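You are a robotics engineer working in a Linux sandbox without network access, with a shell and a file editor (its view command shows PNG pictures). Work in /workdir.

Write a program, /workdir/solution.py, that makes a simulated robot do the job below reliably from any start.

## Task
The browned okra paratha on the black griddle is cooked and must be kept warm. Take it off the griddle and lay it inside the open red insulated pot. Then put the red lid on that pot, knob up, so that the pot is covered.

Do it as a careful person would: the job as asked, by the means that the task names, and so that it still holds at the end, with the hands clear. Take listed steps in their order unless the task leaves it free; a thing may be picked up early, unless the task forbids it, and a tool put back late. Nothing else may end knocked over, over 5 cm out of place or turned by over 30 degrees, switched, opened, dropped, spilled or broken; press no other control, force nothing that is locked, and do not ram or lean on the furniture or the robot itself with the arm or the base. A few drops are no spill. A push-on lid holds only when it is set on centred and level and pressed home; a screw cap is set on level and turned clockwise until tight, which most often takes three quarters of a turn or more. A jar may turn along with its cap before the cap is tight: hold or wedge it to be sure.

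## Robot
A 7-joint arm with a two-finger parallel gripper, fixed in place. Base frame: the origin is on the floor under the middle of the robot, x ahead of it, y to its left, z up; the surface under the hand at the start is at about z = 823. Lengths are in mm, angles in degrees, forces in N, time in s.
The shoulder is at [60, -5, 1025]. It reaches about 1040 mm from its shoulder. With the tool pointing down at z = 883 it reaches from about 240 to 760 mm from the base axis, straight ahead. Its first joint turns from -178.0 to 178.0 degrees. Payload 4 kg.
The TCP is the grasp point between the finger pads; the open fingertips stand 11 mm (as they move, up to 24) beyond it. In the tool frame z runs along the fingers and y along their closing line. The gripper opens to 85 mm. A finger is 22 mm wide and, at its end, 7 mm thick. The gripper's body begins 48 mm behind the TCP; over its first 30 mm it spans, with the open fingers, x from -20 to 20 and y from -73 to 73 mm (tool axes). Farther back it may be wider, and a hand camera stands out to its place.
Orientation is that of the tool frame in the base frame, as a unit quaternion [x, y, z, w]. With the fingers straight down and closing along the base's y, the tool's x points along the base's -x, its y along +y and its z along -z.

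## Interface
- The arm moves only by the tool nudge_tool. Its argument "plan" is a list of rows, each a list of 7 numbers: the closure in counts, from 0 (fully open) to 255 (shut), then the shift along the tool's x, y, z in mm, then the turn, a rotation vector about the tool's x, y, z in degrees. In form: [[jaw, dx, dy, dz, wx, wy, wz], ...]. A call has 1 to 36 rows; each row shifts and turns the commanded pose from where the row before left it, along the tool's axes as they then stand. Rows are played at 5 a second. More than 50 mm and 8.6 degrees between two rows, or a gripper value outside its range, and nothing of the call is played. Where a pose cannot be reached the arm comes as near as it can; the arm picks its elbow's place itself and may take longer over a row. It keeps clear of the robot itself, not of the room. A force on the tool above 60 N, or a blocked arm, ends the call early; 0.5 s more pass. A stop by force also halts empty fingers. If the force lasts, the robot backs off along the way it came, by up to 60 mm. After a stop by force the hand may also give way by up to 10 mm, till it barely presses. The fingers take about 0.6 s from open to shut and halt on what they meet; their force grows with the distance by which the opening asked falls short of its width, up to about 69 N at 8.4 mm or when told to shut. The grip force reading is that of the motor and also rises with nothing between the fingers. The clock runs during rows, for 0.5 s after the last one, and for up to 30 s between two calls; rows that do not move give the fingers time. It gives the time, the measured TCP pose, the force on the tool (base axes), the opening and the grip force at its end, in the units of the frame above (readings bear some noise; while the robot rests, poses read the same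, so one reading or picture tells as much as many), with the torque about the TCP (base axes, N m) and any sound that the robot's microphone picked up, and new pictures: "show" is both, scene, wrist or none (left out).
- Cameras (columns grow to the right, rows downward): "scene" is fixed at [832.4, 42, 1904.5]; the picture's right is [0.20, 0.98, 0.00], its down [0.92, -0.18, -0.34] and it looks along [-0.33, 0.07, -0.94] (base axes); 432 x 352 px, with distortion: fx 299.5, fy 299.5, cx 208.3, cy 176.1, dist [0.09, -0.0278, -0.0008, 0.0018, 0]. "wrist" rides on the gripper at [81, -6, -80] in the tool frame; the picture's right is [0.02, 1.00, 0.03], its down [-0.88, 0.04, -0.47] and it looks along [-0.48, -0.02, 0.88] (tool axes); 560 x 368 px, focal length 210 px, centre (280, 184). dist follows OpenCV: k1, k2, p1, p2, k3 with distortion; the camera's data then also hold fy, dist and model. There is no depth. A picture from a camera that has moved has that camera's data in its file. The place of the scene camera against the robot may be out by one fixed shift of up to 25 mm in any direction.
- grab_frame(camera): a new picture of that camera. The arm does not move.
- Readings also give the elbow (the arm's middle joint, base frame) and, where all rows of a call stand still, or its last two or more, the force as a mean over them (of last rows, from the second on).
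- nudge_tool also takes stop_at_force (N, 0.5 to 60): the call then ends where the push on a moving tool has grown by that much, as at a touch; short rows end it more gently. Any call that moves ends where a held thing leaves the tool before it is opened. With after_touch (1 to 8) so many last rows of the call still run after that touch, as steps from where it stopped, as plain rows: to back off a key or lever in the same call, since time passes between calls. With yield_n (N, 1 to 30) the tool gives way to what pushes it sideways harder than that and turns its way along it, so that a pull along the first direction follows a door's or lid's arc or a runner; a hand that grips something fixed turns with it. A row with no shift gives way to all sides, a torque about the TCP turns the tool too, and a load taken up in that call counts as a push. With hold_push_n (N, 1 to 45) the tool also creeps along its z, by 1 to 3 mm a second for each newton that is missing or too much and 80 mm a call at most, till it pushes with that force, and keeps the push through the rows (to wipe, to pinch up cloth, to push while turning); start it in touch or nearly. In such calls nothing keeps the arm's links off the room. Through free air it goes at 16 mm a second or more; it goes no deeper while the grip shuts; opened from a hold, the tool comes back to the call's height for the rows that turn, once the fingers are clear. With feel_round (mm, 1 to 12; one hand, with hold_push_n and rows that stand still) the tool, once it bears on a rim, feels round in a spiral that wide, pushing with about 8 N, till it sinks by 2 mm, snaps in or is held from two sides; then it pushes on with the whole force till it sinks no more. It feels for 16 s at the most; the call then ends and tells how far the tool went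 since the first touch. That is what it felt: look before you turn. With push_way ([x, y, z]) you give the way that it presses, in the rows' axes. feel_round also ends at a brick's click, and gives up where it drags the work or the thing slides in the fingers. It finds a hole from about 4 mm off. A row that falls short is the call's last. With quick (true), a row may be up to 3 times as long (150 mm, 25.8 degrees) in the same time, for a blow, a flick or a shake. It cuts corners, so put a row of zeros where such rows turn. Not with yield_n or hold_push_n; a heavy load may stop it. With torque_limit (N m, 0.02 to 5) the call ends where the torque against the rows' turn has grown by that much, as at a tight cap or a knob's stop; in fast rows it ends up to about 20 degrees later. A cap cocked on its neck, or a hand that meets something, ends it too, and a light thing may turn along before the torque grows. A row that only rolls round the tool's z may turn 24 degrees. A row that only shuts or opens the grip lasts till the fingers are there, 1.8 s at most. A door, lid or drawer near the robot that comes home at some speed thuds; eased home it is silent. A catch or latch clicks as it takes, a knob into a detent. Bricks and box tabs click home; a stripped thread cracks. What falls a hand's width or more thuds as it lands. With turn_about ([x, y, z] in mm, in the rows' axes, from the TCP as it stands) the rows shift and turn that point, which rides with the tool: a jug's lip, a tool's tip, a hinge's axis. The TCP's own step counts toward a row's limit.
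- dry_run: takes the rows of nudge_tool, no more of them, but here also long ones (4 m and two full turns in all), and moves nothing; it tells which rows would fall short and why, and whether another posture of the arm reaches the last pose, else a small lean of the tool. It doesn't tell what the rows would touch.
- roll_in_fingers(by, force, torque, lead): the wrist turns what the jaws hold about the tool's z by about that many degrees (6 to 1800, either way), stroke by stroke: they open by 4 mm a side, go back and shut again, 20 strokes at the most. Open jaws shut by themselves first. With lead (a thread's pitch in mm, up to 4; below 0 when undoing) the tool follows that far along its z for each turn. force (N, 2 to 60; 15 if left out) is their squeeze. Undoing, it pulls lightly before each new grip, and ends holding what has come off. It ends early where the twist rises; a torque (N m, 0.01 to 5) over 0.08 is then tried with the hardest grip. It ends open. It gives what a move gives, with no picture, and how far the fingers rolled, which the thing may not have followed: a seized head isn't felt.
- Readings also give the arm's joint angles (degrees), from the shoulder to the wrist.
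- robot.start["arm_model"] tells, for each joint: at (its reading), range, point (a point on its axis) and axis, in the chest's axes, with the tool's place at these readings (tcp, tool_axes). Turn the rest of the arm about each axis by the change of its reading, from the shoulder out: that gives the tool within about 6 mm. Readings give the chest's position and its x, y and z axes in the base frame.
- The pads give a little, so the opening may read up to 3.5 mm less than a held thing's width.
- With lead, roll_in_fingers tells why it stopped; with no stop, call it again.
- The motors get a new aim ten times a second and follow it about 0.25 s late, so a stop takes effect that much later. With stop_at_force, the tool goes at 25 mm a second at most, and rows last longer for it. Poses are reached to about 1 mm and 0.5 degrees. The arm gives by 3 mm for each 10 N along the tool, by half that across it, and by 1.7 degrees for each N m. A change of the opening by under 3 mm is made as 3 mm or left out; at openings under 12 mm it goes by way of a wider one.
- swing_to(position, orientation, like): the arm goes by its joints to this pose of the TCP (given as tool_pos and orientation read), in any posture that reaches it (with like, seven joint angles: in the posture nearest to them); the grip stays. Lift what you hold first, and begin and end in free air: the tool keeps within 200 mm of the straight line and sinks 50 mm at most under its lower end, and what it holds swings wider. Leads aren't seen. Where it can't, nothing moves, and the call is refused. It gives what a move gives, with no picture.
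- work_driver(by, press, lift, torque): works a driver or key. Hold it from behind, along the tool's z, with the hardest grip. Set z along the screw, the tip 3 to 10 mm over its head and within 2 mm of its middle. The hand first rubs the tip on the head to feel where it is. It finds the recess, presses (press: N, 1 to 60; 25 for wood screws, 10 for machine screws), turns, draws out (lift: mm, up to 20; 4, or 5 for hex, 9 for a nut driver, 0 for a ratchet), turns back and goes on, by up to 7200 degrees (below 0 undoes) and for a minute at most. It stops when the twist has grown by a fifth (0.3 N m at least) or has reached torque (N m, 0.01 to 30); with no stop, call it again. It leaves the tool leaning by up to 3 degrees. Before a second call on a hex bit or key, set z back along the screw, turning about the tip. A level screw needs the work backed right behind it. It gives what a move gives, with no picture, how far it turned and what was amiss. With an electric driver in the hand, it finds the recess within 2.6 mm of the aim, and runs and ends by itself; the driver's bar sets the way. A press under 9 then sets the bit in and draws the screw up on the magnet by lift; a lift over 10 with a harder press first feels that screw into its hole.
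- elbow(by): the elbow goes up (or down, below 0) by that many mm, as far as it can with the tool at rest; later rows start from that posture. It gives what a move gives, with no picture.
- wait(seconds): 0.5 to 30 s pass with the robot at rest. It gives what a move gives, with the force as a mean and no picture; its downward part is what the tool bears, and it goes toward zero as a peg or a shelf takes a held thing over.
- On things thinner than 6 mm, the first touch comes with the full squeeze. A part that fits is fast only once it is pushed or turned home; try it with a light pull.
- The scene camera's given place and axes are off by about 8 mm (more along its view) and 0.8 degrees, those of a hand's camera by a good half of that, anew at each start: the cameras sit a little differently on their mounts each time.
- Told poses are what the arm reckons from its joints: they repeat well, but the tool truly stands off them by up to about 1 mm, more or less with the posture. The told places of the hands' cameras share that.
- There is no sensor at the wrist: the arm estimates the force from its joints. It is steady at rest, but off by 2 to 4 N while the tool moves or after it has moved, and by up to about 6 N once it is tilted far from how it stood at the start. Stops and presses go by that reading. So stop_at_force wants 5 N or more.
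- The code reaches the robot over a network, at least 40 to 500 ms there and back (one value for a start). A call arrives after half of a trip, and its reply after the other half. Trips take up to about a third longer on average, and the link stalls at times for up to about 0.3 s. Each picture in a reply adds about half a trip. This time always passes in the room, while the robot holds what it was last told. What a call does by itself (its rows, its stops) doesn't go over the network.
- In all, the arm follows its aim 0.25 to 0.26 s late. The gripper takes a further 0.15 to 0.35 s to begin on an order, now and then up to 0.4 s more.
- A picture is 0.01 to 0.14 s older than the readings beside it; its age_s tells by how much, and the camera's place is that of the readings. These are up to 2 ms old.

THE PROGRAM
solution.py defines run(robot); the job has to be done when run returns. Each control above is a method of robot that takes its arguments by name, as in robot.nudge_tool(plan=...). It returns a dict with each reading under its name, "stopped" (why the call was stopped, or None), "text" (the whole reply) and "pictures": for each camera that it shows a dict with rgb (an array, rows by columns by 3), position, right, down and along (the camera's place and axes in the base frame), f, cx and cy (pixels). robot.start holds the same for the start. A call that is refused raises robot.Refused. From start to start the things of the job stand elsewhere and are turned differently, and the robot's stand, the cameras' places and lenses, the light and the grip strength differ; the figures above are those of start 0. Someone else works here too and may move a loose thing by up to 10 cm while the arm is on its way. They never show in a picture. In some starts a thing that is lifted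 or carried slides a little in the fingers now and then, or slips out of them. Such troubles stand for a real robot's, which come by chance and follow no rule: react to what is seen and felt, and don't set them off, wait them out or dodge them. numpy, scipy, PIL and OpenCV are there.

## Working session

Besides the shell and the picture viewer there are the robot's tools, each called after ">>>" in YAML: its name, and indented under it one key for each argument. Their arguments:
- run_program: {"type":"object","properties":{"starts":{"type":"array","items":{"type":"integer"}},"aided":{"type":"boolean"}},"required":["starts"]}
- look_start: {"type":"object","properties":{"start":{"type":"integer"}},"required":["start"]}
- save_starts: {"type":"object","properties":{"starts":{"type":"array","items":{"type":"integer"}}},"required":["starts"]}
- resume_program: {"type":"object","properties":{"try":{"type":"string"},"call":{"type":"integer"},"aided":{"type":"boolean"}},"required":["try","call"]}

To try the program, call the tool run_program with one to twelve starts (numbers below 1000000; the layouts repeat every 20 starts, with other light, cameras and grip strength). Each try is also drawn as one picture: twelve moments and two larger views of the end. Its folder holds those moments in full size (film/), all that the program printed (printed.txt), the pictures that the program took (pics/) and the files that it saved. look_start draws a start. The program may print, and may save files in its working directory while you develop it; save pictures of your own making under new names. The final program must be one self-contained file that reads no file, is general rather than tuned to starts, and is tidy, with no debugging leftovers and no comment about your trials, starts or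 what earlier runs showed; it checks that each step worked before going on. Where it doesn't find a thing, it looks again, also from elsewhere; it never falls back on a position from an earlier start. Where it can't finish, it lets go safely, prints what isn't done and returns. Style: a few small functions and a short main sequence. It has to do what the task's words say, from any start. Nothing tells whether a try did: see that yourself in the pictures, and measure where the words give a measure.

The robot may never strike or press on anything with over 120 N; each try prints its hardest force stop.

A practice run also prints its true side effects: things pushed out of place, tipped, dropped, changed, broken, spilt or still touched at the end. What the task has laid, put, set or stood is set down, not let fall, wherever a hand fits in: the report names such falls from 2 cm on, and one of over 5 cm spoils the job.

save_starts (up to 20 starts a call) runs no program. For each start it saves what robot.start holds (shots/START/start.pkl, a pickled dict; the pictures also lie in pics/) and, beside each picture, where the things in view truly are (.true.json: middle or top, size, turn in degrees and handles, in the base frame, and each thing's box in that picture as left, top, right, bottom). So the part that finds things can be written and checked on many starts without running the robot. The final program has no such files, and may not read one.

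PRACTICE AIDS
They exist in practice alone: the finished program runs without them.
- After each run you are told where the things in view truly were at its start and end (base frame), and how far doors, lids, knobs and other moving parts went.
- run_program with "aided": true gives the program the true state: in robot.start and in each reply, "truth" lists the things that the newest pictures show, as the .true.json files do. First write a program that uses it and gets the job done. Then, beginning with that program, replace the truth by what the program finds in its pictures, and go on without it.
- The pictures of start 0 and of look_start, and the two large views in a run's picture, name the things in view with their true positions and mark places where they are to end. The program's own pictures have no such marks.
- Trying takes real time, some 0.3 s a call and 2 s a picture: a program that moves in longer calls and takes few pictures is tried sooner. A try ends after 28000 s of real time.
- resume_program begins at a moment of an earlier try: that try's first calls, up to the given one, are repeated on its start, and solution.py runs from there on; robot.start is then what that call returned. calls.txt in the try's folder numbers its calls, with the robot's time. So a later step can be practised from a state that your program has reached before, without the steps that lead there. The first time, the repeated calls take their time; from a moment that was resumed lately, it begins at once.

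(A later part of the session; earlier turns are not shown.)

>>> run_program:
  starts: [13,14,15,16,17,18,19,21,23,27]
  aided: true

```text
start 13: the program ran to its end; ended at 54 s after 24 calls; force stops 0; side effects: none; picture: runs/014_start13/film.png
truly, at the start (base frame, mm): okra paratha middle [894.0, -154.0, 954.0]; casserole top [346.0, -342.0, 830.0], turned -105.0 degrees; casserole lid middle [292.0, 108.0, 840.0], turned 102.0 degrees; insulated bread casserole middle [346.0, -342.0, 857.0], turned -105.0 degrees
truly, at the end (base frame, mm): okra paratha middle [894.0, -154.0, 954.0]; casserole lid middle [346.0, -342.0, 903.0], turned 27.0 degrees; steel flour plate middle [595.0, -365.0, 842.0], turned -90.0 degrees; steel turner middle [502.0, 43.0, 830.0], turned -90.0 degrees; wooden rolling pin middle [697.0, -451.0, 842.0], turned -128.0 degrees; right burner knob middle [723.0, -161.0, 896.0], turned to 0.0 degrees (shut 0.0, open 170.0)
truly, parts that move: right burner knob turns from 0 (shut) to 170 (open) degrees: 0 at the start, 0 to 0 on the way, 0 at the end; left burner knob turns from 0 (shut) to 170 (open) degrees: 0 at the start, 0 to 0 on the way, 0 at the end

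start 14: the program ran to its end; ended at 59 s after 24 calls; force stops 0; side effects: none; picture: runs/014_start14/film.png
truly, at the start (base frame, mm): okra paratha middle [870.0, -250.0, 957.0]; casserole top [270.0, -384.0, 832.0], turned 83.0 degrees; casserole lid middle [323.0, 70.0, 843.0], turned -82.0 degrees; insulated bread casserole middle [270.0, -384.0, 860.0], turned 83.0 degrees
truly, at the end (base frame, mm): okra paratha middle [870.0, -250.0, 957.0]; casserole top [270.0, -384.0, 832.0], turned 83.0 degrees; casserole lid middle [355.0, 113.0, 843.0], turned -82.0 degrees; insulated bread casserole middle [270.0, -384.0, 860.0], turned 83.0 degrees; steel flour plate middle [555.0, -437.0, 845.0], turned -95.0 degrees; steel turner middle [539.0, -63.0, 832.0], turned -142.0 degrees; wooden rolling pin middle [649.0, -531.0, 845.0], turned -132.0 degrees
truly, parts that move: right burner knob turns from 0 (shut) to 170 (open) degrees: 0 at the start, 0 to 0 on the way, 0 at the end; left burner knob turns from 0 (shut) to 170 (open) degrees: 0 at the start, 0 to 0 on the way, 0 at the end; lighter plunger slides from 0 (shut) to 14 (open) mm: -0 at the start, -0 to -0 on the way, -0 at the end

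start 15: the program ran to its end; ended at 73 s after 27 calls; force stops 0; side effects: none; picture: runs/014_start15/film.png
truly, at the start (base frame, mm): okra paratha middle [881.0, -117.0, 943.0]; casserole top [266.0, -296.0, 818.0], turned -176.0 degrees; casserole lid middle [303.0, 239.0, 829.0], turned -18.0 degrees; insulated bread casserole middle [266.0, -296.0, 846.0], turned -176.0 degrees
truly, at the end (base frame, mm): okra paratha middle [881.0, -117.0, 943.0]; casserole lid middle [266.0, -296.0, 892.0], turned -126.0 degrees; insulated bread casserole middle [266.0, -296.0, 846.0], turned -176.0 degrees; steel turner middle [472.0, -8.0, 818.0], turned -86.0 degrees; steel flour plate middle [586.0, -334.0, 831.0], turned -89.0 degrees
truly, parts that move: right burner knob turns from 0 (shut) to 170 (open) degrees: 0 at the start, 0 to 0 on the way, 0 at the end; left burner knob turns from 0 (shut) to 170 (open) degrees: 0 at the start, 0 to 0 on the way, 0 at the end; lighter plunger slides from 0 (shut) to 14 (open) mm: -0 at the start, -0 to -0 on the way, -0 at the end

start 16: the program ran to its end; ended at 64 s after 24 calls; force stops 0; side effects: none; picture: runs/014_start16/film.png
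truly, at the start (base frame, mm): okra paratha middle [501.0, -790.0, 952.0]; casserole top [21.0, -405.0, 828.0], turned -63.0 degrees; casserole lid middle [332.0, -145.0, 838.0], turned -128.0 degrees; insulated bread casserole middle [21.0, -405.0, 855.0], turned -63.0 degrees; steel turner middle [360.0, -434.0, 828.0], turned -138.0 degrees
truly, at the end (base frame, mm): okra paratha middle [501.0, -790.0, 952.0]; casserole lid middle [21.0, -406.0, 901.0], turned 164.0 degrees; steel turner middle [360.0, -434.0, 828.0], turned -138.0 degrees; steel flour plate middle [145.0, -702.0, 840.0], turned -139.0 degrees
truly, parts that move: right burner knob turns from 0 (shut) to 170 (open) degrees: 0 at the start, 0 to 0 on the way, 0 at the end; left burner knob turns from 0 (shut) to 170 (open) degrees: 0 at the start, 0 to 0 on the way, 0 at the end; lighter plunger slides from 0 (shut) to 14 (open) mm: -0 at the start, -0 to -0 on the way, -0 at the end

start 17: the program ran to its end; ended at 81 s after 30 calls; force stops 0; side effects: none; picture: runs/014_start17/film.png
truly, at the start (base frame, mm): okra paratha middle [917.0, -126.0, 959.0]; casserole top [317.0, -173.0, 835.0], turned -6.0 degrees; casserole lid middle [323.0, 105.0, 845.0], turned 96.0 degrees; insulated bread casserole middle [317.0, -173.0, 862.0], turned -6.0 degrees; steel turner middle [560.0, 5.0, 835.0], turned -133.0 degrees; steel flour plate middle [618.0, -337.0, 847.0], turned -90.0 degrees; right burner knob middle [746.0, -133.0, 902.0], turned to 0.0 degrees (shut 0.0, open 170.0)
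truly, at the end (base frame, mm): okra paratha middle [917.0, -126.0, 959.0]; casserole lid middle [316.0, -173.0, 908.0], turned 56.0 degrees; insulated bread casserole middle [316.0, -173.0, 862.0], turned 6.0 degrees; steel turner middle [560.0, 5.0, 835.0], turned -133.0 degrees; steel flour plate middle [618.0, -337.0, 847.0], turned -90.0 degrees; right burner knob middle [746.0, -133.0, 902.0], turned to 0.0 degrees (shut 0.0, open 170.0)
truly, parts that move: right burner knob turns from 0 (shut) to 170 (open) degrees: 0 at the start, 0 to 0 on the way, 0 at the end; left burner knob turns from 0 (shut) to 170 (open) degrees: 0 at the start, 0 to 0 on the way, 0 at the end; lighter plunger slides from 0 (shut) to 14 (open) mm: -0 at the start, -0 to -0 on the way, -0 at the end

start 18: the program ran to its end; ended at 63 s after 24 calls; force stops 0; side effects: none; picture: runs/014_start18/film.png
truly, at the start (base frame, mm): okra paratha middle [914.0, -95.0, 959.0]; casserole top [316.0, -278.0, 834.0], turned -42.0 degrees; casserole lid middle [341.0, 117.0, 845.0], turned -84.0 degrees; insulated bread casserole middle [316.0, -278.0, 862.0], turned -42.0 degrees; steel turner middle [549.0, 27.0, 834.0], turned -138.0 degrees; right burner knob middle [743.0, -96.0, 901.0], turned to 0.0 degrees (shut 0.0, open 170.0); steel flour plate middle [608.0, -296.0, 847.0], turned -92.0 degrees
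truly, at the end (base frame, mm): okra paratha middle [914.0, -95.0, 959.0]; casserole top [316.0, -278.0, 834.0], turned -42.0 degrees; casserole lid middle [433.0, 150.0, 845.0], turned -82.0 degrees; insulated bread casserole middle [316.0, -278.0, 862.0], turned -42.0 degrees; steel flour plate middle [608.0, -296.0, 847.0], turned -92.0 degrees; steel turner middle [549.0, 27.0, 834.0], turned -138.0 degrees; wooden rolling pin middle [708.0, -385.0, 847.0], turned -129.0 degrees
truly, parts that move: right burner knob turns from 0 (shut) to 170 (open) degrees: 0 at the start, 0 to 0 on the way, 0 at the end; left burner knob turns from 0 (shut) to 170 (open) degrees: 0 at the start, 0 to 0 on the way, 0 at the end; lighter plunger slides from 0 (shut) to 14 (open) mm: -0 at the start, -0 to -0 on the way, -0 at the end

start 19: the program ran to its end; ended at 68 s after 24 calls; force stops 0; side effects: none; picture: runs/014_start19/film.png
truly, at the start (base frame, mm): okra paratha middle [879.0, -178.0, 951.0]; casserole top [281.0, -273.0, 826.0], turned 101.0 degrees; casserole lid middle [319.0, 325.0, 837.0], turned -87.0 degrees; insulated bread casserole middle [281.0, -273.0, 854.0], turned 101.0 degrees
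truly, at the end (base frame, mm): okra paratha middle [879.0, -178.0, 951.0]; casserole top [281.0, -273.0, 826.0], turned 101.0 degrees; casserole lid middle [347.0, 277.0, 837.0], turned -87.0 degrees; insulated bread casserole middle [281.0, -273.0, 854.0], turned 101.0 degrees; steel turner middle [444.0, -37.0, 826.0], turned -50.0 degrees; steel flour plate middle [574.0, -381.0, 839.0], turned -92.0 degrees
truly, parts that move: right burner knob turns from 0 (shut) to 170 (open) degrees: 0 at the start, 0 to 0 on the way, 0 at the end; left burner knob turns from 0 (shut) to 170 (open) degrees: 0 at the start, 0 to 0 on the way, 0 at the end; lighter plunger slides from 0 (shut) to 14 (open) mm: -0 at the start, -0 to -0 on the way, -0 at the end

start 21: the program ran to its end; ended at 60 s after 24 calls; force stops 0; side effects: none; picture: runs/014_start21/film.png
truly, at the start (base frame, mm): okra paratha middle [916.0, 148.0, 951.0]; casserole top [301.0, -13.0, 826.0], turned -91.0 degrees; casserole lid middle [334.0, 386.0, 837.0], turned 82.0 degrees; insulated bread casserole middle [301.0, -13.0, 854.0], turned -91.0 degrees; steel turner middle [518.0, 319.0, 826.0], turned -87.0 degrees
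truly, at the end (base frame, mm): okra paratha middle [916.0, 148.0, 951.0]; casserole lid middle [302.0, -13.0, 900.0], turned 24.0 degrees; insulated bread casserole middle [302.0, -13.0, 854.0], turned -91.0 degrees; steel flour plate middle [617.0, -62.0, 839.0], turned -91.0 degrees; steel turner middle [518.0, 319.0, 826.0], turned -87.0 degrees
truly, parts that move: right burner knob turns from 0 (shut) to 170 (open) degrees: 0 at the start, 0 to 0 on the way, 0 at the end; left burner knob turns from 0 (shut) to 170 (open) degrees: 0 at the start, 0 to 0 on the way, 0 at the end; lighter plunger slides from 0 (shut) to 14 (open) mm: -0 at the start, -0 to -0 on the way, -0 at the end

start 23: the program ran to its end; ended at 74 s after 30 calls; force stops 0; side effects: none; picture: runs/014_start23/film.png
truly, at the start (base frame, mm): okra paratha middle [917.0, -50.0, 958.0]; casserole top [330.0, -80.0, 833.0], turned -63.0 degrees; casserole lid middle [273.0, 324.0, 844.0], turned -172.0 degrees; insulated bread casserole middle [330.0, -80.0, 861.0], turned -63.0 degrees
truly, at the end (base frame, mm): okra paratha middle [917.0, -50.0, 958.0]; casserole lid middle [325.0, -79.0, 907.0], turned 130.0 degrees; insulated bread casserole middle [325.0, -79.0, 861.0], turned -55.0 degrees; steel turner middle [523.0, 68.0, 833.0], turned -87.0 degrees; steel flour plate middle [637.0, -287.0, 846.0], turned -85.0 degrees; right burner knob middle [747.0, -72.0, 900.0], turned to 0.0 degrees (shut 0.0, open 170.0)
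truly, parts that move: right burner knob turns from 0 (shut) to 170 (open) degrees: 0 at the start, 0 to 0 on the way, 0 at the end; left burner knob turns from 0 (shut) to 170 (open) degrees: 0 at the start, 0 to 0 on the way, 0 at the end; lighter plunger slides from 0 (shut) to 14 (open) mm: -0 at the start, -0 to -0 on the way, -0 at the end

start 27: the program ran to its end; ended at 86 s after 30 calls; force stops 0; side effects: none; picture: runs/014_start27/film.png
truly, at the start (base frame, mm): okra paratha middle [891.0, -124.0, 950.0]; casserole top [289.0, -175.0, 826.0], turned 107.0 degrees; casserole lid middle [272.0, 344.0, 836.0], turned -94.0 degrees; insulated bread casserole middle [289.0, -175.0, 853.0], turned 107.0 degrees; left burner knob middle [704.0, 186.0, 893.0], turned to 0.0 degrees (shut 0.0, open 170.0); lighter plunger middle [521.0, 376.0, 829.0], slid to -0.0 (shut 0.0, open 14.0); steel turner middle [479.0, 14.0, 826.0], turned -85.0 degrees; gas lighter middle [515.0, 484.0, 829.0], turned -87.0 degrees
truly, at the end (base frame, mm): okra paratha middle [891.0, -124.0, 950.0]; casserole lid middle [288.0, -176.0, 899.0], turned -176.0 degrees; insulated bread casserole middle [288.0, -176.0, 853.0], turned 134.0 degrees; steel turner middle [479.0, 14.0, 826.0], turned -85.0 degrees; steel flour plate middle [605.0, -353.0, 839.0], turned -87.0 degrees; right burner knob middle [720.0, -141.0, 893.0], turned to 0.0 degrees (shut 0.0, open 170.0)
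truly, parts that move: left burner knob turns from 0 (shut) to 170 (open) degrees: 0 at the start, 0 to 0 on the way, 0 at the end; lighter plunger slides from 0 (shut) to 14 (open) mm: -0 at the start, -0 to -0 on the way, -0 at the end; right burner knob turns from 0 (shut) to 170 (open) degrees: 0 at the start, 0 to 0 on the way, 0 at the end
```

```bash
cd /workdir; ls; ls dev runs | head -100; cat dev/lib.py; cat dev/e10.py; cat dev/e11.py; nproc; free -g
```

```text
dev
pics
runs
shots
solution.py
start0
dev:
e1.py
e10.py
e11.py
e2.py
e3.py
e4.py
e5.py
e6.py
e7.py
e8.py
e9.py
lib.py
mont.py

runs:
002_start1
003_start0
004_start0
005_start0
006_start0
007_start0
008_start0
010_start0
011_start0
012_start1
012_start2
012_start3
012_start4
013_start10
013_start11
013_start12
013_start5
013_start6
013_start7
013_start8
013_start9
014_start13
014_start14
014_start15
014_start16
014_start17
014_start18
014_start19
014_start21
014_start23
014_start27
import numpy as np, cv2, pickle
from scipy.spatial.transform import Rotation as Rot
UP=np.array([0,0,1.])
SH=np.array([60.,0,1025])
def ori(az,tilt=0,roll=0):
    """tool down, camera on far side (heading az), leaning outward by tilt"""
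    return Rot.from_euler('z',az,degrees=True)*Rot.from_euler('y',-tilt,degrees=True)*Rot.from_euler('x',180,degrees=True)*Rot.from_euler('z',roll,degrees=True)
def azi(p): return np.degrees(np.arctan2(p[1]-SH[1],p[0]-SH[0]))
def hd(az): return np.array([np.cos(np.radians(az)),np.sin(np.radians(az)),0])
class Arm:
    def __init__(s,robot,jaw=0):
        s.robot=robot; s.jaw=jaw; s.T={}; s.n=0; s.take(robot.start,'start')
    def take(s,r,tag=''):
        s.r=r; s.p=np.array(r['tool_pos']); s.R=Rot.from_quat(r['orientation']); s.f=np.array(r['ft_force'])
        for t in r.get('truth') or []:
            if isinstance(t,dict): s.T[t['name']]=t
        print(tag,'t',r['time_s'],'p',r['tool_pos'],'f',r['ft_force'],'m',r['moment'],'w',r['grip_width'],r['gripper_force'],'j',r['joint angles'],'STOP' if r['stopped'] else '',r['stopped'] or '', {k:v for k,v in r.items() if k not in ('time_s','tool_pos','ft_force','moment','grip_width','gripper_force','joint angles','stopped','text','pictures','truth','orientation','elbow','chest position','chest axes','arm_model',"joints allow a turn about the tool's z of")} or '')
        if r.get('pictures'):
            pickle.dump(r,open(f'r{s.n:02d}_{tag}.pkl','wb')); s.n+=1
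        return r
    def rows(s,p0,R0,p,R,step=40,turn=8):
        rv=(R0.inv()*R).as_rotvec(degrees=True); d=np.asarray(p)-p0
        n=max(1,int(np.ceil(max(np.linalg.norm(d)/step,np.linalg.norm(rv)/turn))))
        return [[s.jaw,*map(float,(R0*Rot.from_rotvec(rv*i/n,degrees=True)).inv().apply(d/n)),*map(float,rv/n)] for i in range(n)]
    def go(s,p,R=None,step=40,turn=8,tag='go',**kw):
        R=s.R if R is None else R
        rows=s.rows(s.p,s.R,p,R,step,turn)
        show=kw.pop('show',None)
        while rows:
            part,rows=rows[:36],rows[36:]
            k=dict(kw)
            if show and not rows: k['show']=show
            r=s.take(s.robot.nudge_tool(plan=part,**k),tag)
            if r['stopped']: break
        print('    err',np.round(s.p-p,1),round((R.inv()*s.R).magnitude()*57.3,2))
        return r
    def grip(s,jaw,n=3,tag='grip',**kw):
        s.jaw=jaw
        return s.take(s.robot.nudge_tool(plan=[[jaw,0,0,0,0,0,0]]*n,**kw),tag)
    def swing(s,p,R,like=None):
        k={} if like is None else dict(like=[float(x) for x in like])
        return s.take(s.robot.swing_to(position=[float(x) for x in p],orientation=[float(x) for x in R.as_quat()],**k),'swing')
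def cnt(w): return float(np.clip(255*(1-w/85),0,255))
def tip(w): return 11+np.sqrt(57**2-(37.6-(85-w)/2)**2)-42.8
import builtins
def print(*a):
    with open('log.txt','a') as f: builtins.print(*a,file=f)
def lean(tipp,want):
    ts=np.arange(-40,70); r=np.hypot(*(tipp-SH)[:2])
    d=np.hypot(r-334*np.sin(np.radians(ts)),tipp[2]-SH[2]+334*np.cos(np.radians(ts)))
    ts=ts[(d>275)&(d<700)]
    return float(ts[np.argmin(abs(ts-want))])
def run(robot):
    a=Arm(robot)
    P=np.array(a.T['okra paratha']['centre']); pot=np.array(a.T['insulated bread casserole']['centre']); pot[2]-=27
    V={-822:(55,[0]),-194:(55,[30,12,0]),-124:(55,[30,12,1.5]),-147:(55,[30,12,2.5]),-98:(55,[30,12,3.3]),-126:(55,[3.3]),-269:(70,[50,30,12,3]),-643:(45,[12,3])}[int(P[1])]
    w0,ws=V; print('variant',V)
    def st(): t=a.T['okra paratha']; print('   P',np.array(t['centre'])-pot,t['top_z']-pot[2])
    az=azi(P); u=hd(az)
    def to(p,t,**k):
        R=ori(azi(p),lean(p,t)); r=a.go(p-R.apply([0,0,24]),R,**k)
        if 'show' in k: st()
        return r['stopped']
    a.swing(SH+u*400+UP*150,ori(az,20),like=[az,10,0,80,0,70,0])
    G=P-u*55
    a.jaw=cnt(w0)
    to(G+UP*70,28); to(G+UP*10,28)
    a.go(a.p-UP*25,step=1.5,stop_at_force=6,tag='touch')
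    rows=[[cnt(w),0,0,-4 if w==50 else 0,0,0,0] for w in ws]
    a.jaw=cnt(ws[-1])
    a.take(robot.nudge_tool(plan=rows+[[a.jaw,0,0,0,0,0,0]],show='wrist'),'close');st()
    to(G+UP*60+u*20,30,step=12,tag='lift')
    if to(G+UP*215+u*20,35,step=20,tag='lift'): return
    u=hd(azi(pot))
    def at(s,h,t,**k): return to(pot+u*s+UP*h,t,**k)
    if at(160,300,25,step=30,tag='carry'): return
    at(150,215,25,step=25)
    at(60,185,25,step=15,show='wrist',tag='a')
    at(25,130,22,step=12,show='wrist',tag='b')
    at(-20,60,10,step=12)
    at(-52,15,0,step=10,show='wrist',tag='e')
    a.grip(cnt(40),1,tag='open')
    at(-30,150,0,step=30,show='wrist',tag='up')
def run(robot):
    a=Arm(robot)
    P=np.array(a.T['okra paratha']['centre']); pot=np.array(a.T['insulated bread casserole']['centre']); lid=np.array(a.T['casserole lid']['centre'])
    pot[2]=lid[2]=a.T['casserole lid']['foot_top_z'][0]
    az=azi(P); u=hd(az)
    a.swing(SH+u*400+UP*150,ori(az,20),like=[az,0,0,90,0,70,0])
    for d in (0,-40):
        a.go(SH+hd(az+d)*380+UP*190,ori(az+d,5),show='wrist',tag='survey',step=48)
    b=azi(pot)
    a.go(pot+UP*250+hd(b)*30,ori(b,20),show='wrist',tag='pot')
    for h,r in ((270,80),(175,80),(175,-80),(270,-80),(230,0)):
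        a.go(pot+UP*h,ori(b+r,0),show='wrist',tag='pot')
    a.go(SH+u*500+UP*120,ori(az,25))
    v=hd(az+90)
    a.go(P-u*70+UP*150+v*35,ori(az,35),show='wrist',tag='par')
    a.go(P-u*70+UP*150-v*35,ori(az,35),show='wrist',tag='par')
    a.go(SH+u*450+UP*120,ori(az,15))
    b=azi(lid)
    a.go(lid+UP*220,ori(b,0),show='wrist',tag='lid')
    a.go(lid+UP*110,ori(b,0),show='wrist',tag='lid')
    a.jaw=cnt(50)
    a.go(lid+UP*45);a.go(lid+UP*37,ori(b,0))
    a.grip(cnt(20),1,show='wrist',tag='held')
    a.go(lid+UP*130,step=15,show='wrist',tag='held')
    m=(azi(pot)+b)/2
    a.go(SH+hd(m)*330+UP*(lid[2]+130-SH[2]),ori(m,0),step=20,turn=4)
    a.go(pot+UP*122,ori(azi(pot),0),step=20,turn=4,show='both',tag='held')
    a.go(pot+UP*90,step=1.5,stop_at_force=6,show='wrist',tag='held')
    for d in (1,1,-1,-1,-1,-1):
        if a.p[2]<pot[2]+102: break
        a.take(robot.nudge_tool(plan=[[a.jaw,0,0,0,0,0,d]]*8,hold_push_n=5,show='wrist'),'held')
        print(a.T['casserole lid'],a.T['insulated bread casserole'])
    a.grip(0,1)
    a.go(pot+UP*200,ori(azi(pot),0),show='wrist',tag='done')
    print(a.T['casserole lid'],a.T['insulated bread casserole'])
2
               total        used        free      shared  buff/cache   available
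Mem:               3           0           3           0           0           3
Swap:              0           0           0
```

```bash
cd /workdir; ls runs/014_start17; cat runs/014_start17/log.txt | cut -c1-260; cat dev/mont.py
```

```text
calls.txt
film
film.png
log.txt
pics
printed.txt
r00_start.pkl
r01_survey.pkl
r02_survey.pkl
r03_pot.pkl
r04_pot.pkl
r05_pot.pkl
r06_pot.pkl
r07_pot.pkl
r08_pot.pkl
r09_par.pkl
r10_par.pkl
r11_lid.pkl
r12_lid.pkl
r13_held.pkl
r14_held.pkl
r15_held.pkl
r16_held.pkl
r17_held.pkl
r18_held.pkl
r19_held.pkl
r20_held.pkl
r21_held.pkl
r22_held.pkl
r23_done.pkl
solution.py
start t 0.0 p [387.6, -187.8, 1131.5] f [0.0, 0.0, 0.0] m [0.0, 0.0, 0.0] w 85.2 0.1 j [-2.0, 9.0, 34.2, 82.2, -5.0, 90.3, -144.1]   
swing t 8.1 p [455.7, -58.4, 1175.0] f [0.4, 0.5, 0.4] m [-0.06, 0.12, -0.08] w 85.2 0.0 j [-7.9, -2.6, 0.5, 88.8, 0.2, 73.9, 0.0]   
survey t 9.4 p [435.7, -55.3, 1215.2] f [1.0, 1.6, -0.8] m [-0.19, 0.07, -0.12] w 85.2 0.1 j [-7.7, 6.4, 1.3, 68.8, -0.5, 99.5, 0.4]   
    err [-0.3 -0.   0.2] 0.45
survey t 11.6 p [313.6, -286.2, 1215.7] f [0.3, 0.5, 1.6] m [-0.11, 0.05, -0.11] w 85.2 0.0 j [-31.1, 7.1, 21.6, 68.2, -3.1, 100.5, 3.4]   
    err [ 1.1 -2.2  0.7] 0.3
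pot t 13.6 p [341.4, -188.0, 1076.1] f [0.7, 0.6, 1.3] m [-0.08, 0.23, -0.07] w 85.2 0.1 j [-21.4, -10.6, 9.8, 113.7, 3.6, 56.7, -3.9]   
    err [-0.5  1.8 -0.9] 0.47
pot t 16.8 p [317.2, -173.5, 1097.8] f [0.8, -0.1, 0.8] m [-0.04, -0.04, 0.01] w 85.2 0.0 j [-13.4, -0.9, 20.9, 97.8, 0.1, 82.9, 80.6]   
    err [ 0.2 -0.5  0.8] 0.36
pot t 18.4 p [315.8, -173.6, 1000.9] f [1.3, 0.8, 0.0] m [-0.17, 0.18, 0.11] w 85.2 0.0 j [-14.3, 3.1, 21.1, 112.4, -0.9, 64.8, 81.4]   
    err [-1.2 -0.6 -1.1] 0.45
pot t 23.4 p [318.3, -173.0, 1003.8] f [0.7, 0.5, 1.9] m [-0.06, 0.28, -0.01] w 85.2 0.0 j [-8.7, 3.1, 27.0, 112.0, -1.6, 65.3, -77.4]   
    err [1.3 0.  1.8] 0.3
pot t 25.0 p [316.4, -172.8, 1096.8] f [1.3, 0.0, 0.0] m [-0.02, 0.18, -0.1] w 85.2 0.0 j [-7.8, -1.5, 25.9, 98.5, 0.6, 82.5, -80.5]   
    err [-0.6  0.2 -0.2] 0.35
pot t 28.1 p [316.1, -172.7, 1057.0] f [-0.2, 0.9, 1.3] m [-0.2, -0.11, 0.04] w 85.2 0.1 j [-8.3, 0.4, 26.3, 104.2, -0.1, 76.0, 0.8]   
    err [-0.9  0.3  0. ] 0.63
go t 31.2 p [554.9, -73.5, 1145.6] f [1.4, 1.1, 0.6] m [-0.24, 0.28, -0.07] w 85.2 0.0 j [3.4, 7.3, 13.8, 85.8, -2.4, 62.0, 2.3]   
    err [ 0.2 -0.8  0.6] 0.37
par t 34.5 p [852.8, -81.2, 1110.7] f [1.5, 0.7, -0.6] m [-0.14, 0.25, -0.2] w 85.2 0.1 j [-1.9, 47.4, 12.5, 32.8, -9.8, 65.4, 0.2]   
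    err [-0.  -0.   1.7] 0.38
par t 36.6 p [843.2, -150.2, 1108.1] f [0.7, 1.1, 0.2] m [-0.25, 0.22, -0.28] w 85.2 0.0 j [-8.7, 47.4, 10.5, 33.1, -11.5, 65.0, 6.6]   
    err [ 0.5  0.2 -0.9] 0.24
go t 40.1 p [504.6, -66.3, 1144.2] f [0.9, 1.0, 0.7] m [-0.15, 0.2, -0.13] w 85.2 0.1 j [1.8, 7.1, 12.3, 83.0, -2.1, 74.8, 2.2]   
    err [-0.6 -0.8 -0.8] 0.34
lid t 42.3 p [322.9, 105.4, 1047.1] f [0.7, -0.2, 1.0] m [-0.02, 0.07, 0.0] w 85.2 0.0 j [17.1, -2.2, -4.4, 108.5, 0.0, 73.9, 0.3]   
    err [-0.1  0.4  0.1] 0.35
lid t 43.9 p [323.1, 105.4, 937.1] f [1.1, -0.1, 1.7] m [0.02, 0.09, 0.04] w 85.2 0.1 j [16.9, 5.5, -4.8, 123.4, 0.2, 51.2, 0.1]   
    err [0.1 0.4 0.1] 0.26
go t 45.8 p [322.8, 105.1, 872.9] f [0.2, 1.1, 0.9] m [-0.1, 0.05, 0.05] w 50.0 0.0 j [17.2, 13.2, -4.7, 130.1, 1.3, 36.6, -1.1]   
    err [-0.2  0.1  0.9] 0.2
go t 46.8 p [322.9, 105.0, 863.9] f [-0.4, 0.8, 0.5] m [-0.07, -0.15, 0.09] w 50.0 0.0 j [17.4, 14.6, -4.6, 130.9, 1.5, 34.6, -1.3]   
    err [-0.1  0.  -0.1] 0.35
held t 49.0 p [323.0, 105.4, 863.4] f [0.1, 2.1, 5.6] m [-1.49, -0.08, -0.19] w 26.8 48.9 j [17.7, 14.8, -4.5, 130.8, 1.8, 34.6, -1.8]   {'mean force': [0.04, 0.23, 1.59]}
held t 52.0 p [323.3, 105.2, 957.3] f [0.2, 0.7, -2.3] m [-0.05, 0.01, -0.03] w 26.8 48.5 j [16.8, 3.3, -4.9, 121.2, 0.3, 55.3, -0.2]   
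    err [0.3 0.2 0.3] 0.38
go t 55.4 p [388.0, -34.2, 957.5] f [-0.3, 1.7, -1.4] m [-0.22, -0.07, 0.04] w 26.8 48.2 j [1.4, 9.2, 8.6, 114.2, -1.5, 56.9, 2.2]   
    err [-0.1  0.8  0.5] 0.44
held t 57.8 p [315.8, -173.1, 948.2] f [0.5, 0.8, -1.7] m [-0.06, -0.02, -0.05] w 26.8 49.2 j [-15.1, 7.2, 21.9, 119.1, -3.6, 54.2, 4.6]   
    err [-1.2 -0.1 -0.8] 0.42
held t 61.7 p [316.8, -172.8, 932.1] f [1.5, -0.3, -0.1] m [0.08, 0.0, -0.1] w 26.8 48.8 j [-15.5, 8.9, 21.7, 120.9, -4.6, 50.9, 5.8] STOP stopped in row 14: the force on the tool changed by as much as was asked; the commanded pose now lies on the row's line, 
    err [-0.2  0.2 15.1] 0.25
held t 64.3 p [316.4, -172.3, 931.9] f [0.1, 0.8, 2.2] m [0.25, -0.38, 0.06] w 26.8 49.7 j [-14.5, 8.9, 22.8, 121.0, -4.8, 50.9, -2.1]   
{'name': 'casserole lid', 'centre': [316.0, -172.0, 908.0], 'size': [241.0, 241.0, 37.0], 'yaw': 32.0, 'tilt': 0, 'foot_top_z': [890.0, 927.0]} {'name': 'insulated bread casserole', 'centre': [316.0, -172.0, 862.0], 'size': [232.0, 232.0, 71.0], 'yaw': -8.0, '
held t 66.8 p [316.6, -172.6, 931.9] f [0.4, 1.1, 1.4] m [-0.32, -0.13, -0.06] w 26.8 48.8 j [-13.6, 9.0, 23.8, 121.0, -5.0, 50.9, -9.6]   
{'name': 'casserole lid', 'centre': [316.0, -172.0, 908.0], 'size': [241.0, 241.0, 37.0], 'yaw': 24.0, 'tilt': 0, 'foot_top_z': [890.0, 927.0]} {'name': 'insulated bread casserole', 'centre': [316.0, -172.0, 862.0], 'size': [232.0, 232.0, 71.0], 'yaw': -16.0, 
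held t 69.3 p [315.8, -172.2, 931.7] f [0.3, 0.9, 1.2] m [-0.39, 0.18, -0.05] w 26.8 48.5 j [-14.6, 8.9, 22.7, 121.0, -4.7, 50.8, -2.2]   
{'name': 'casserole lid', 'centre': [316.0, -172.0, 908.0], 'size': [241.0, 241.0, 37.0], 'yaw': 32.0, 'tilt': 0, 'foot_top_z': [890.0, 927.0]} {'name': 'insulated bread casserole', 'centre': [316.0, -172.0, 862.0], 'size': [232.0, 232.0, 71.0], 'yaw': -16.0, 
held t 71.9 p [316.3, -172.3, 931.7] f [-0.1, 0.4, 2.3] m [-0.46, -0.02, -0.13] w 26.8 49.4 j [-15.6, 9.0, 21.6, 120.8, -4.6, 51.0, 5.5]   
{'name': 'casserole lid', 'centre': [316.0, -172.0, 908.0], 'size': [241.0, 241.0, 37.0], 'yaw': 40.0, 'tilt': 0, 'foot_top_z': [890.0, 927.0]} {'name': 'insulated bread casserole', 'centre': [316.0, -172.0, 862.0], 'size': [232.0, 232.0, 71.0], 'yaw': -10.0, 
held t 74.5 p [316.0, -172.6, 931.7] f [1.2, 1.6, 1.0] m [0.02, 0.09, 0.08] w 26.8 48.7 j [-16.5, 8.9, 20.5, 120.9, -4.4, 50.9, 13.1]   
{'name': 'casserole lid', 'centre': [316.0, -172.0, 908.0], 'size': [241.0, 241.0, 37.0], 'yaw': 48.0, 'tilt': 0, 'foot_top_z': [890.0, 927.0]} {'name': 'insulated bread casserole', 'centre': [316.0, -172.0, 862.0], 'size': [232.0, 232.0, 71.0], 'yaw': -2.0, '
held t 77.0 p [316.0, -172.8, 931.8] f [-0.7, 1.3, 4.0] m [-0.58, 0.36, -0.14] w 26.8 48.9 j [-17.5, 8.9, 19.4, 120.8, -4.2, 50.9, 21.2]   
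{'name': 'casserole lid', 'centre': [316.0, -173.0, 908.0], 'size': [241.0, 241.0, 37.0], 'yaw': 56.0, 'tilt': 0, 'foot_top_z': [890.0, 927.0]} {'name': 'insulated bread casserole', 'centre': [316.0, -173.0, 862.0], 'size': [232.0, 232.0, 71.0], 'yaw': 6.0, 't
grip t 79.4 p [315.9, -172.7, 931.8] f [-0.3, 0.5, 0.4] m [-0.11, -0.09, 0.06] w 85.2 0.0 j [-17.5, 8.9, 19.4, 120.9, -4.1, 50.8, 21.1]   {'mean force': [-0.28, 0.59, 0.2]}
done t 80.8 p [316.5, -172.5, 1025.4] f [0.3, 0.4, -0.5] m [-0.06, -0.03, 0.04] w 85.2 0.0 j [-14.5, 1.3, 20.2, 109.4, -0.4, 69.1, 0.9]   
    err [-0.5  0.5 -1.6] 0.32
{'name': 'casserole lid', 'centre': [316.0, -173.0, 908.0], 'size': [241.0, 241.0, 37.0], 'yaw': 56.0, 'tilt': 0, 'foot_top_z': [890.0, 927.0]} {'name': 'insulated bread casserole', 'centre': [316.0, -173.0, 862.0], 'size': [232.0, 232.0, 71.0], 'yaw': 6.0, 't
import sys,cv2,numpy as np
out,cols,sc=sys.argv[1],int(sys.argv[2]),float(sys.argv[3])
ims=[]
for f in sys.argv[4:]:
    im=cv2.resize(cv2.imread(f),None,fx=sc,fy=sc,interpolation=cv2.INTER_CUBIC if sc>1 else cv2.INTER_AREA)
    cv2.putText(im,f.replace('runs/','').replace('pics/',''),(3,14),0,0.45,(0,255,255),1); ims.append(im)
H=max(i.shape[0] for i in ims);W=max(i.shape[1] for i in ims)
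rows=(len(ims)+cols-1)//cols
M=np.zeros((rows*H,cols*W,3),np.uint8)
for k,i in enumerate(ims): M[k//cols*H:k//cols*H+i.shape[0],k%cols*W:k%cols*W+i.shape[1]]=i
cv2.imwrite(out,M)
```

```bash
cd /workdir; ls runs/014_start17/pics | head -60; python3 dev/mont.py pics/a.png 3 0.9 $(ls runs/014_start17/pics/*wrist.png | head -15)
```

```text
000_scene.json
000_scene.png
000_wrist.json
000_wrist.png
003_wrist.json
003_wrist.png
004_wrist.json
004_wrist.png
005_wrist.json
005_wrist.png
007_wrist.json
007_wrist.png
008_wrist.json
008_wrist.png
009_wrist.json
009_wrist.png
011_wrist.json
011_wrist.png
012_wrist.json
012_wrist.png
015_wrist.json
015_wrist.png
016_wrist.json
016_wrist.png
019_wrist.json
019_wrist.png
021_wrist.json
021_wrist.png
024_wrist.json
024_wrist.png
026_wrist.json
026_wrist.png
029_scene.json
029_scene.png
029_wrist.json
029_wrist.png
030_wrist.json
030_wrist.png
031_wrist.json
031_wrist.png
033_wrist.json
033_wrist.png
034_wrist.json
034_wrist.png
036_wrist.json
036_wrist.png
037_wrist.json
037_wrist.png
039_wrist.json
039_wrist.png
041_wrist.json
041_wrist.png
```

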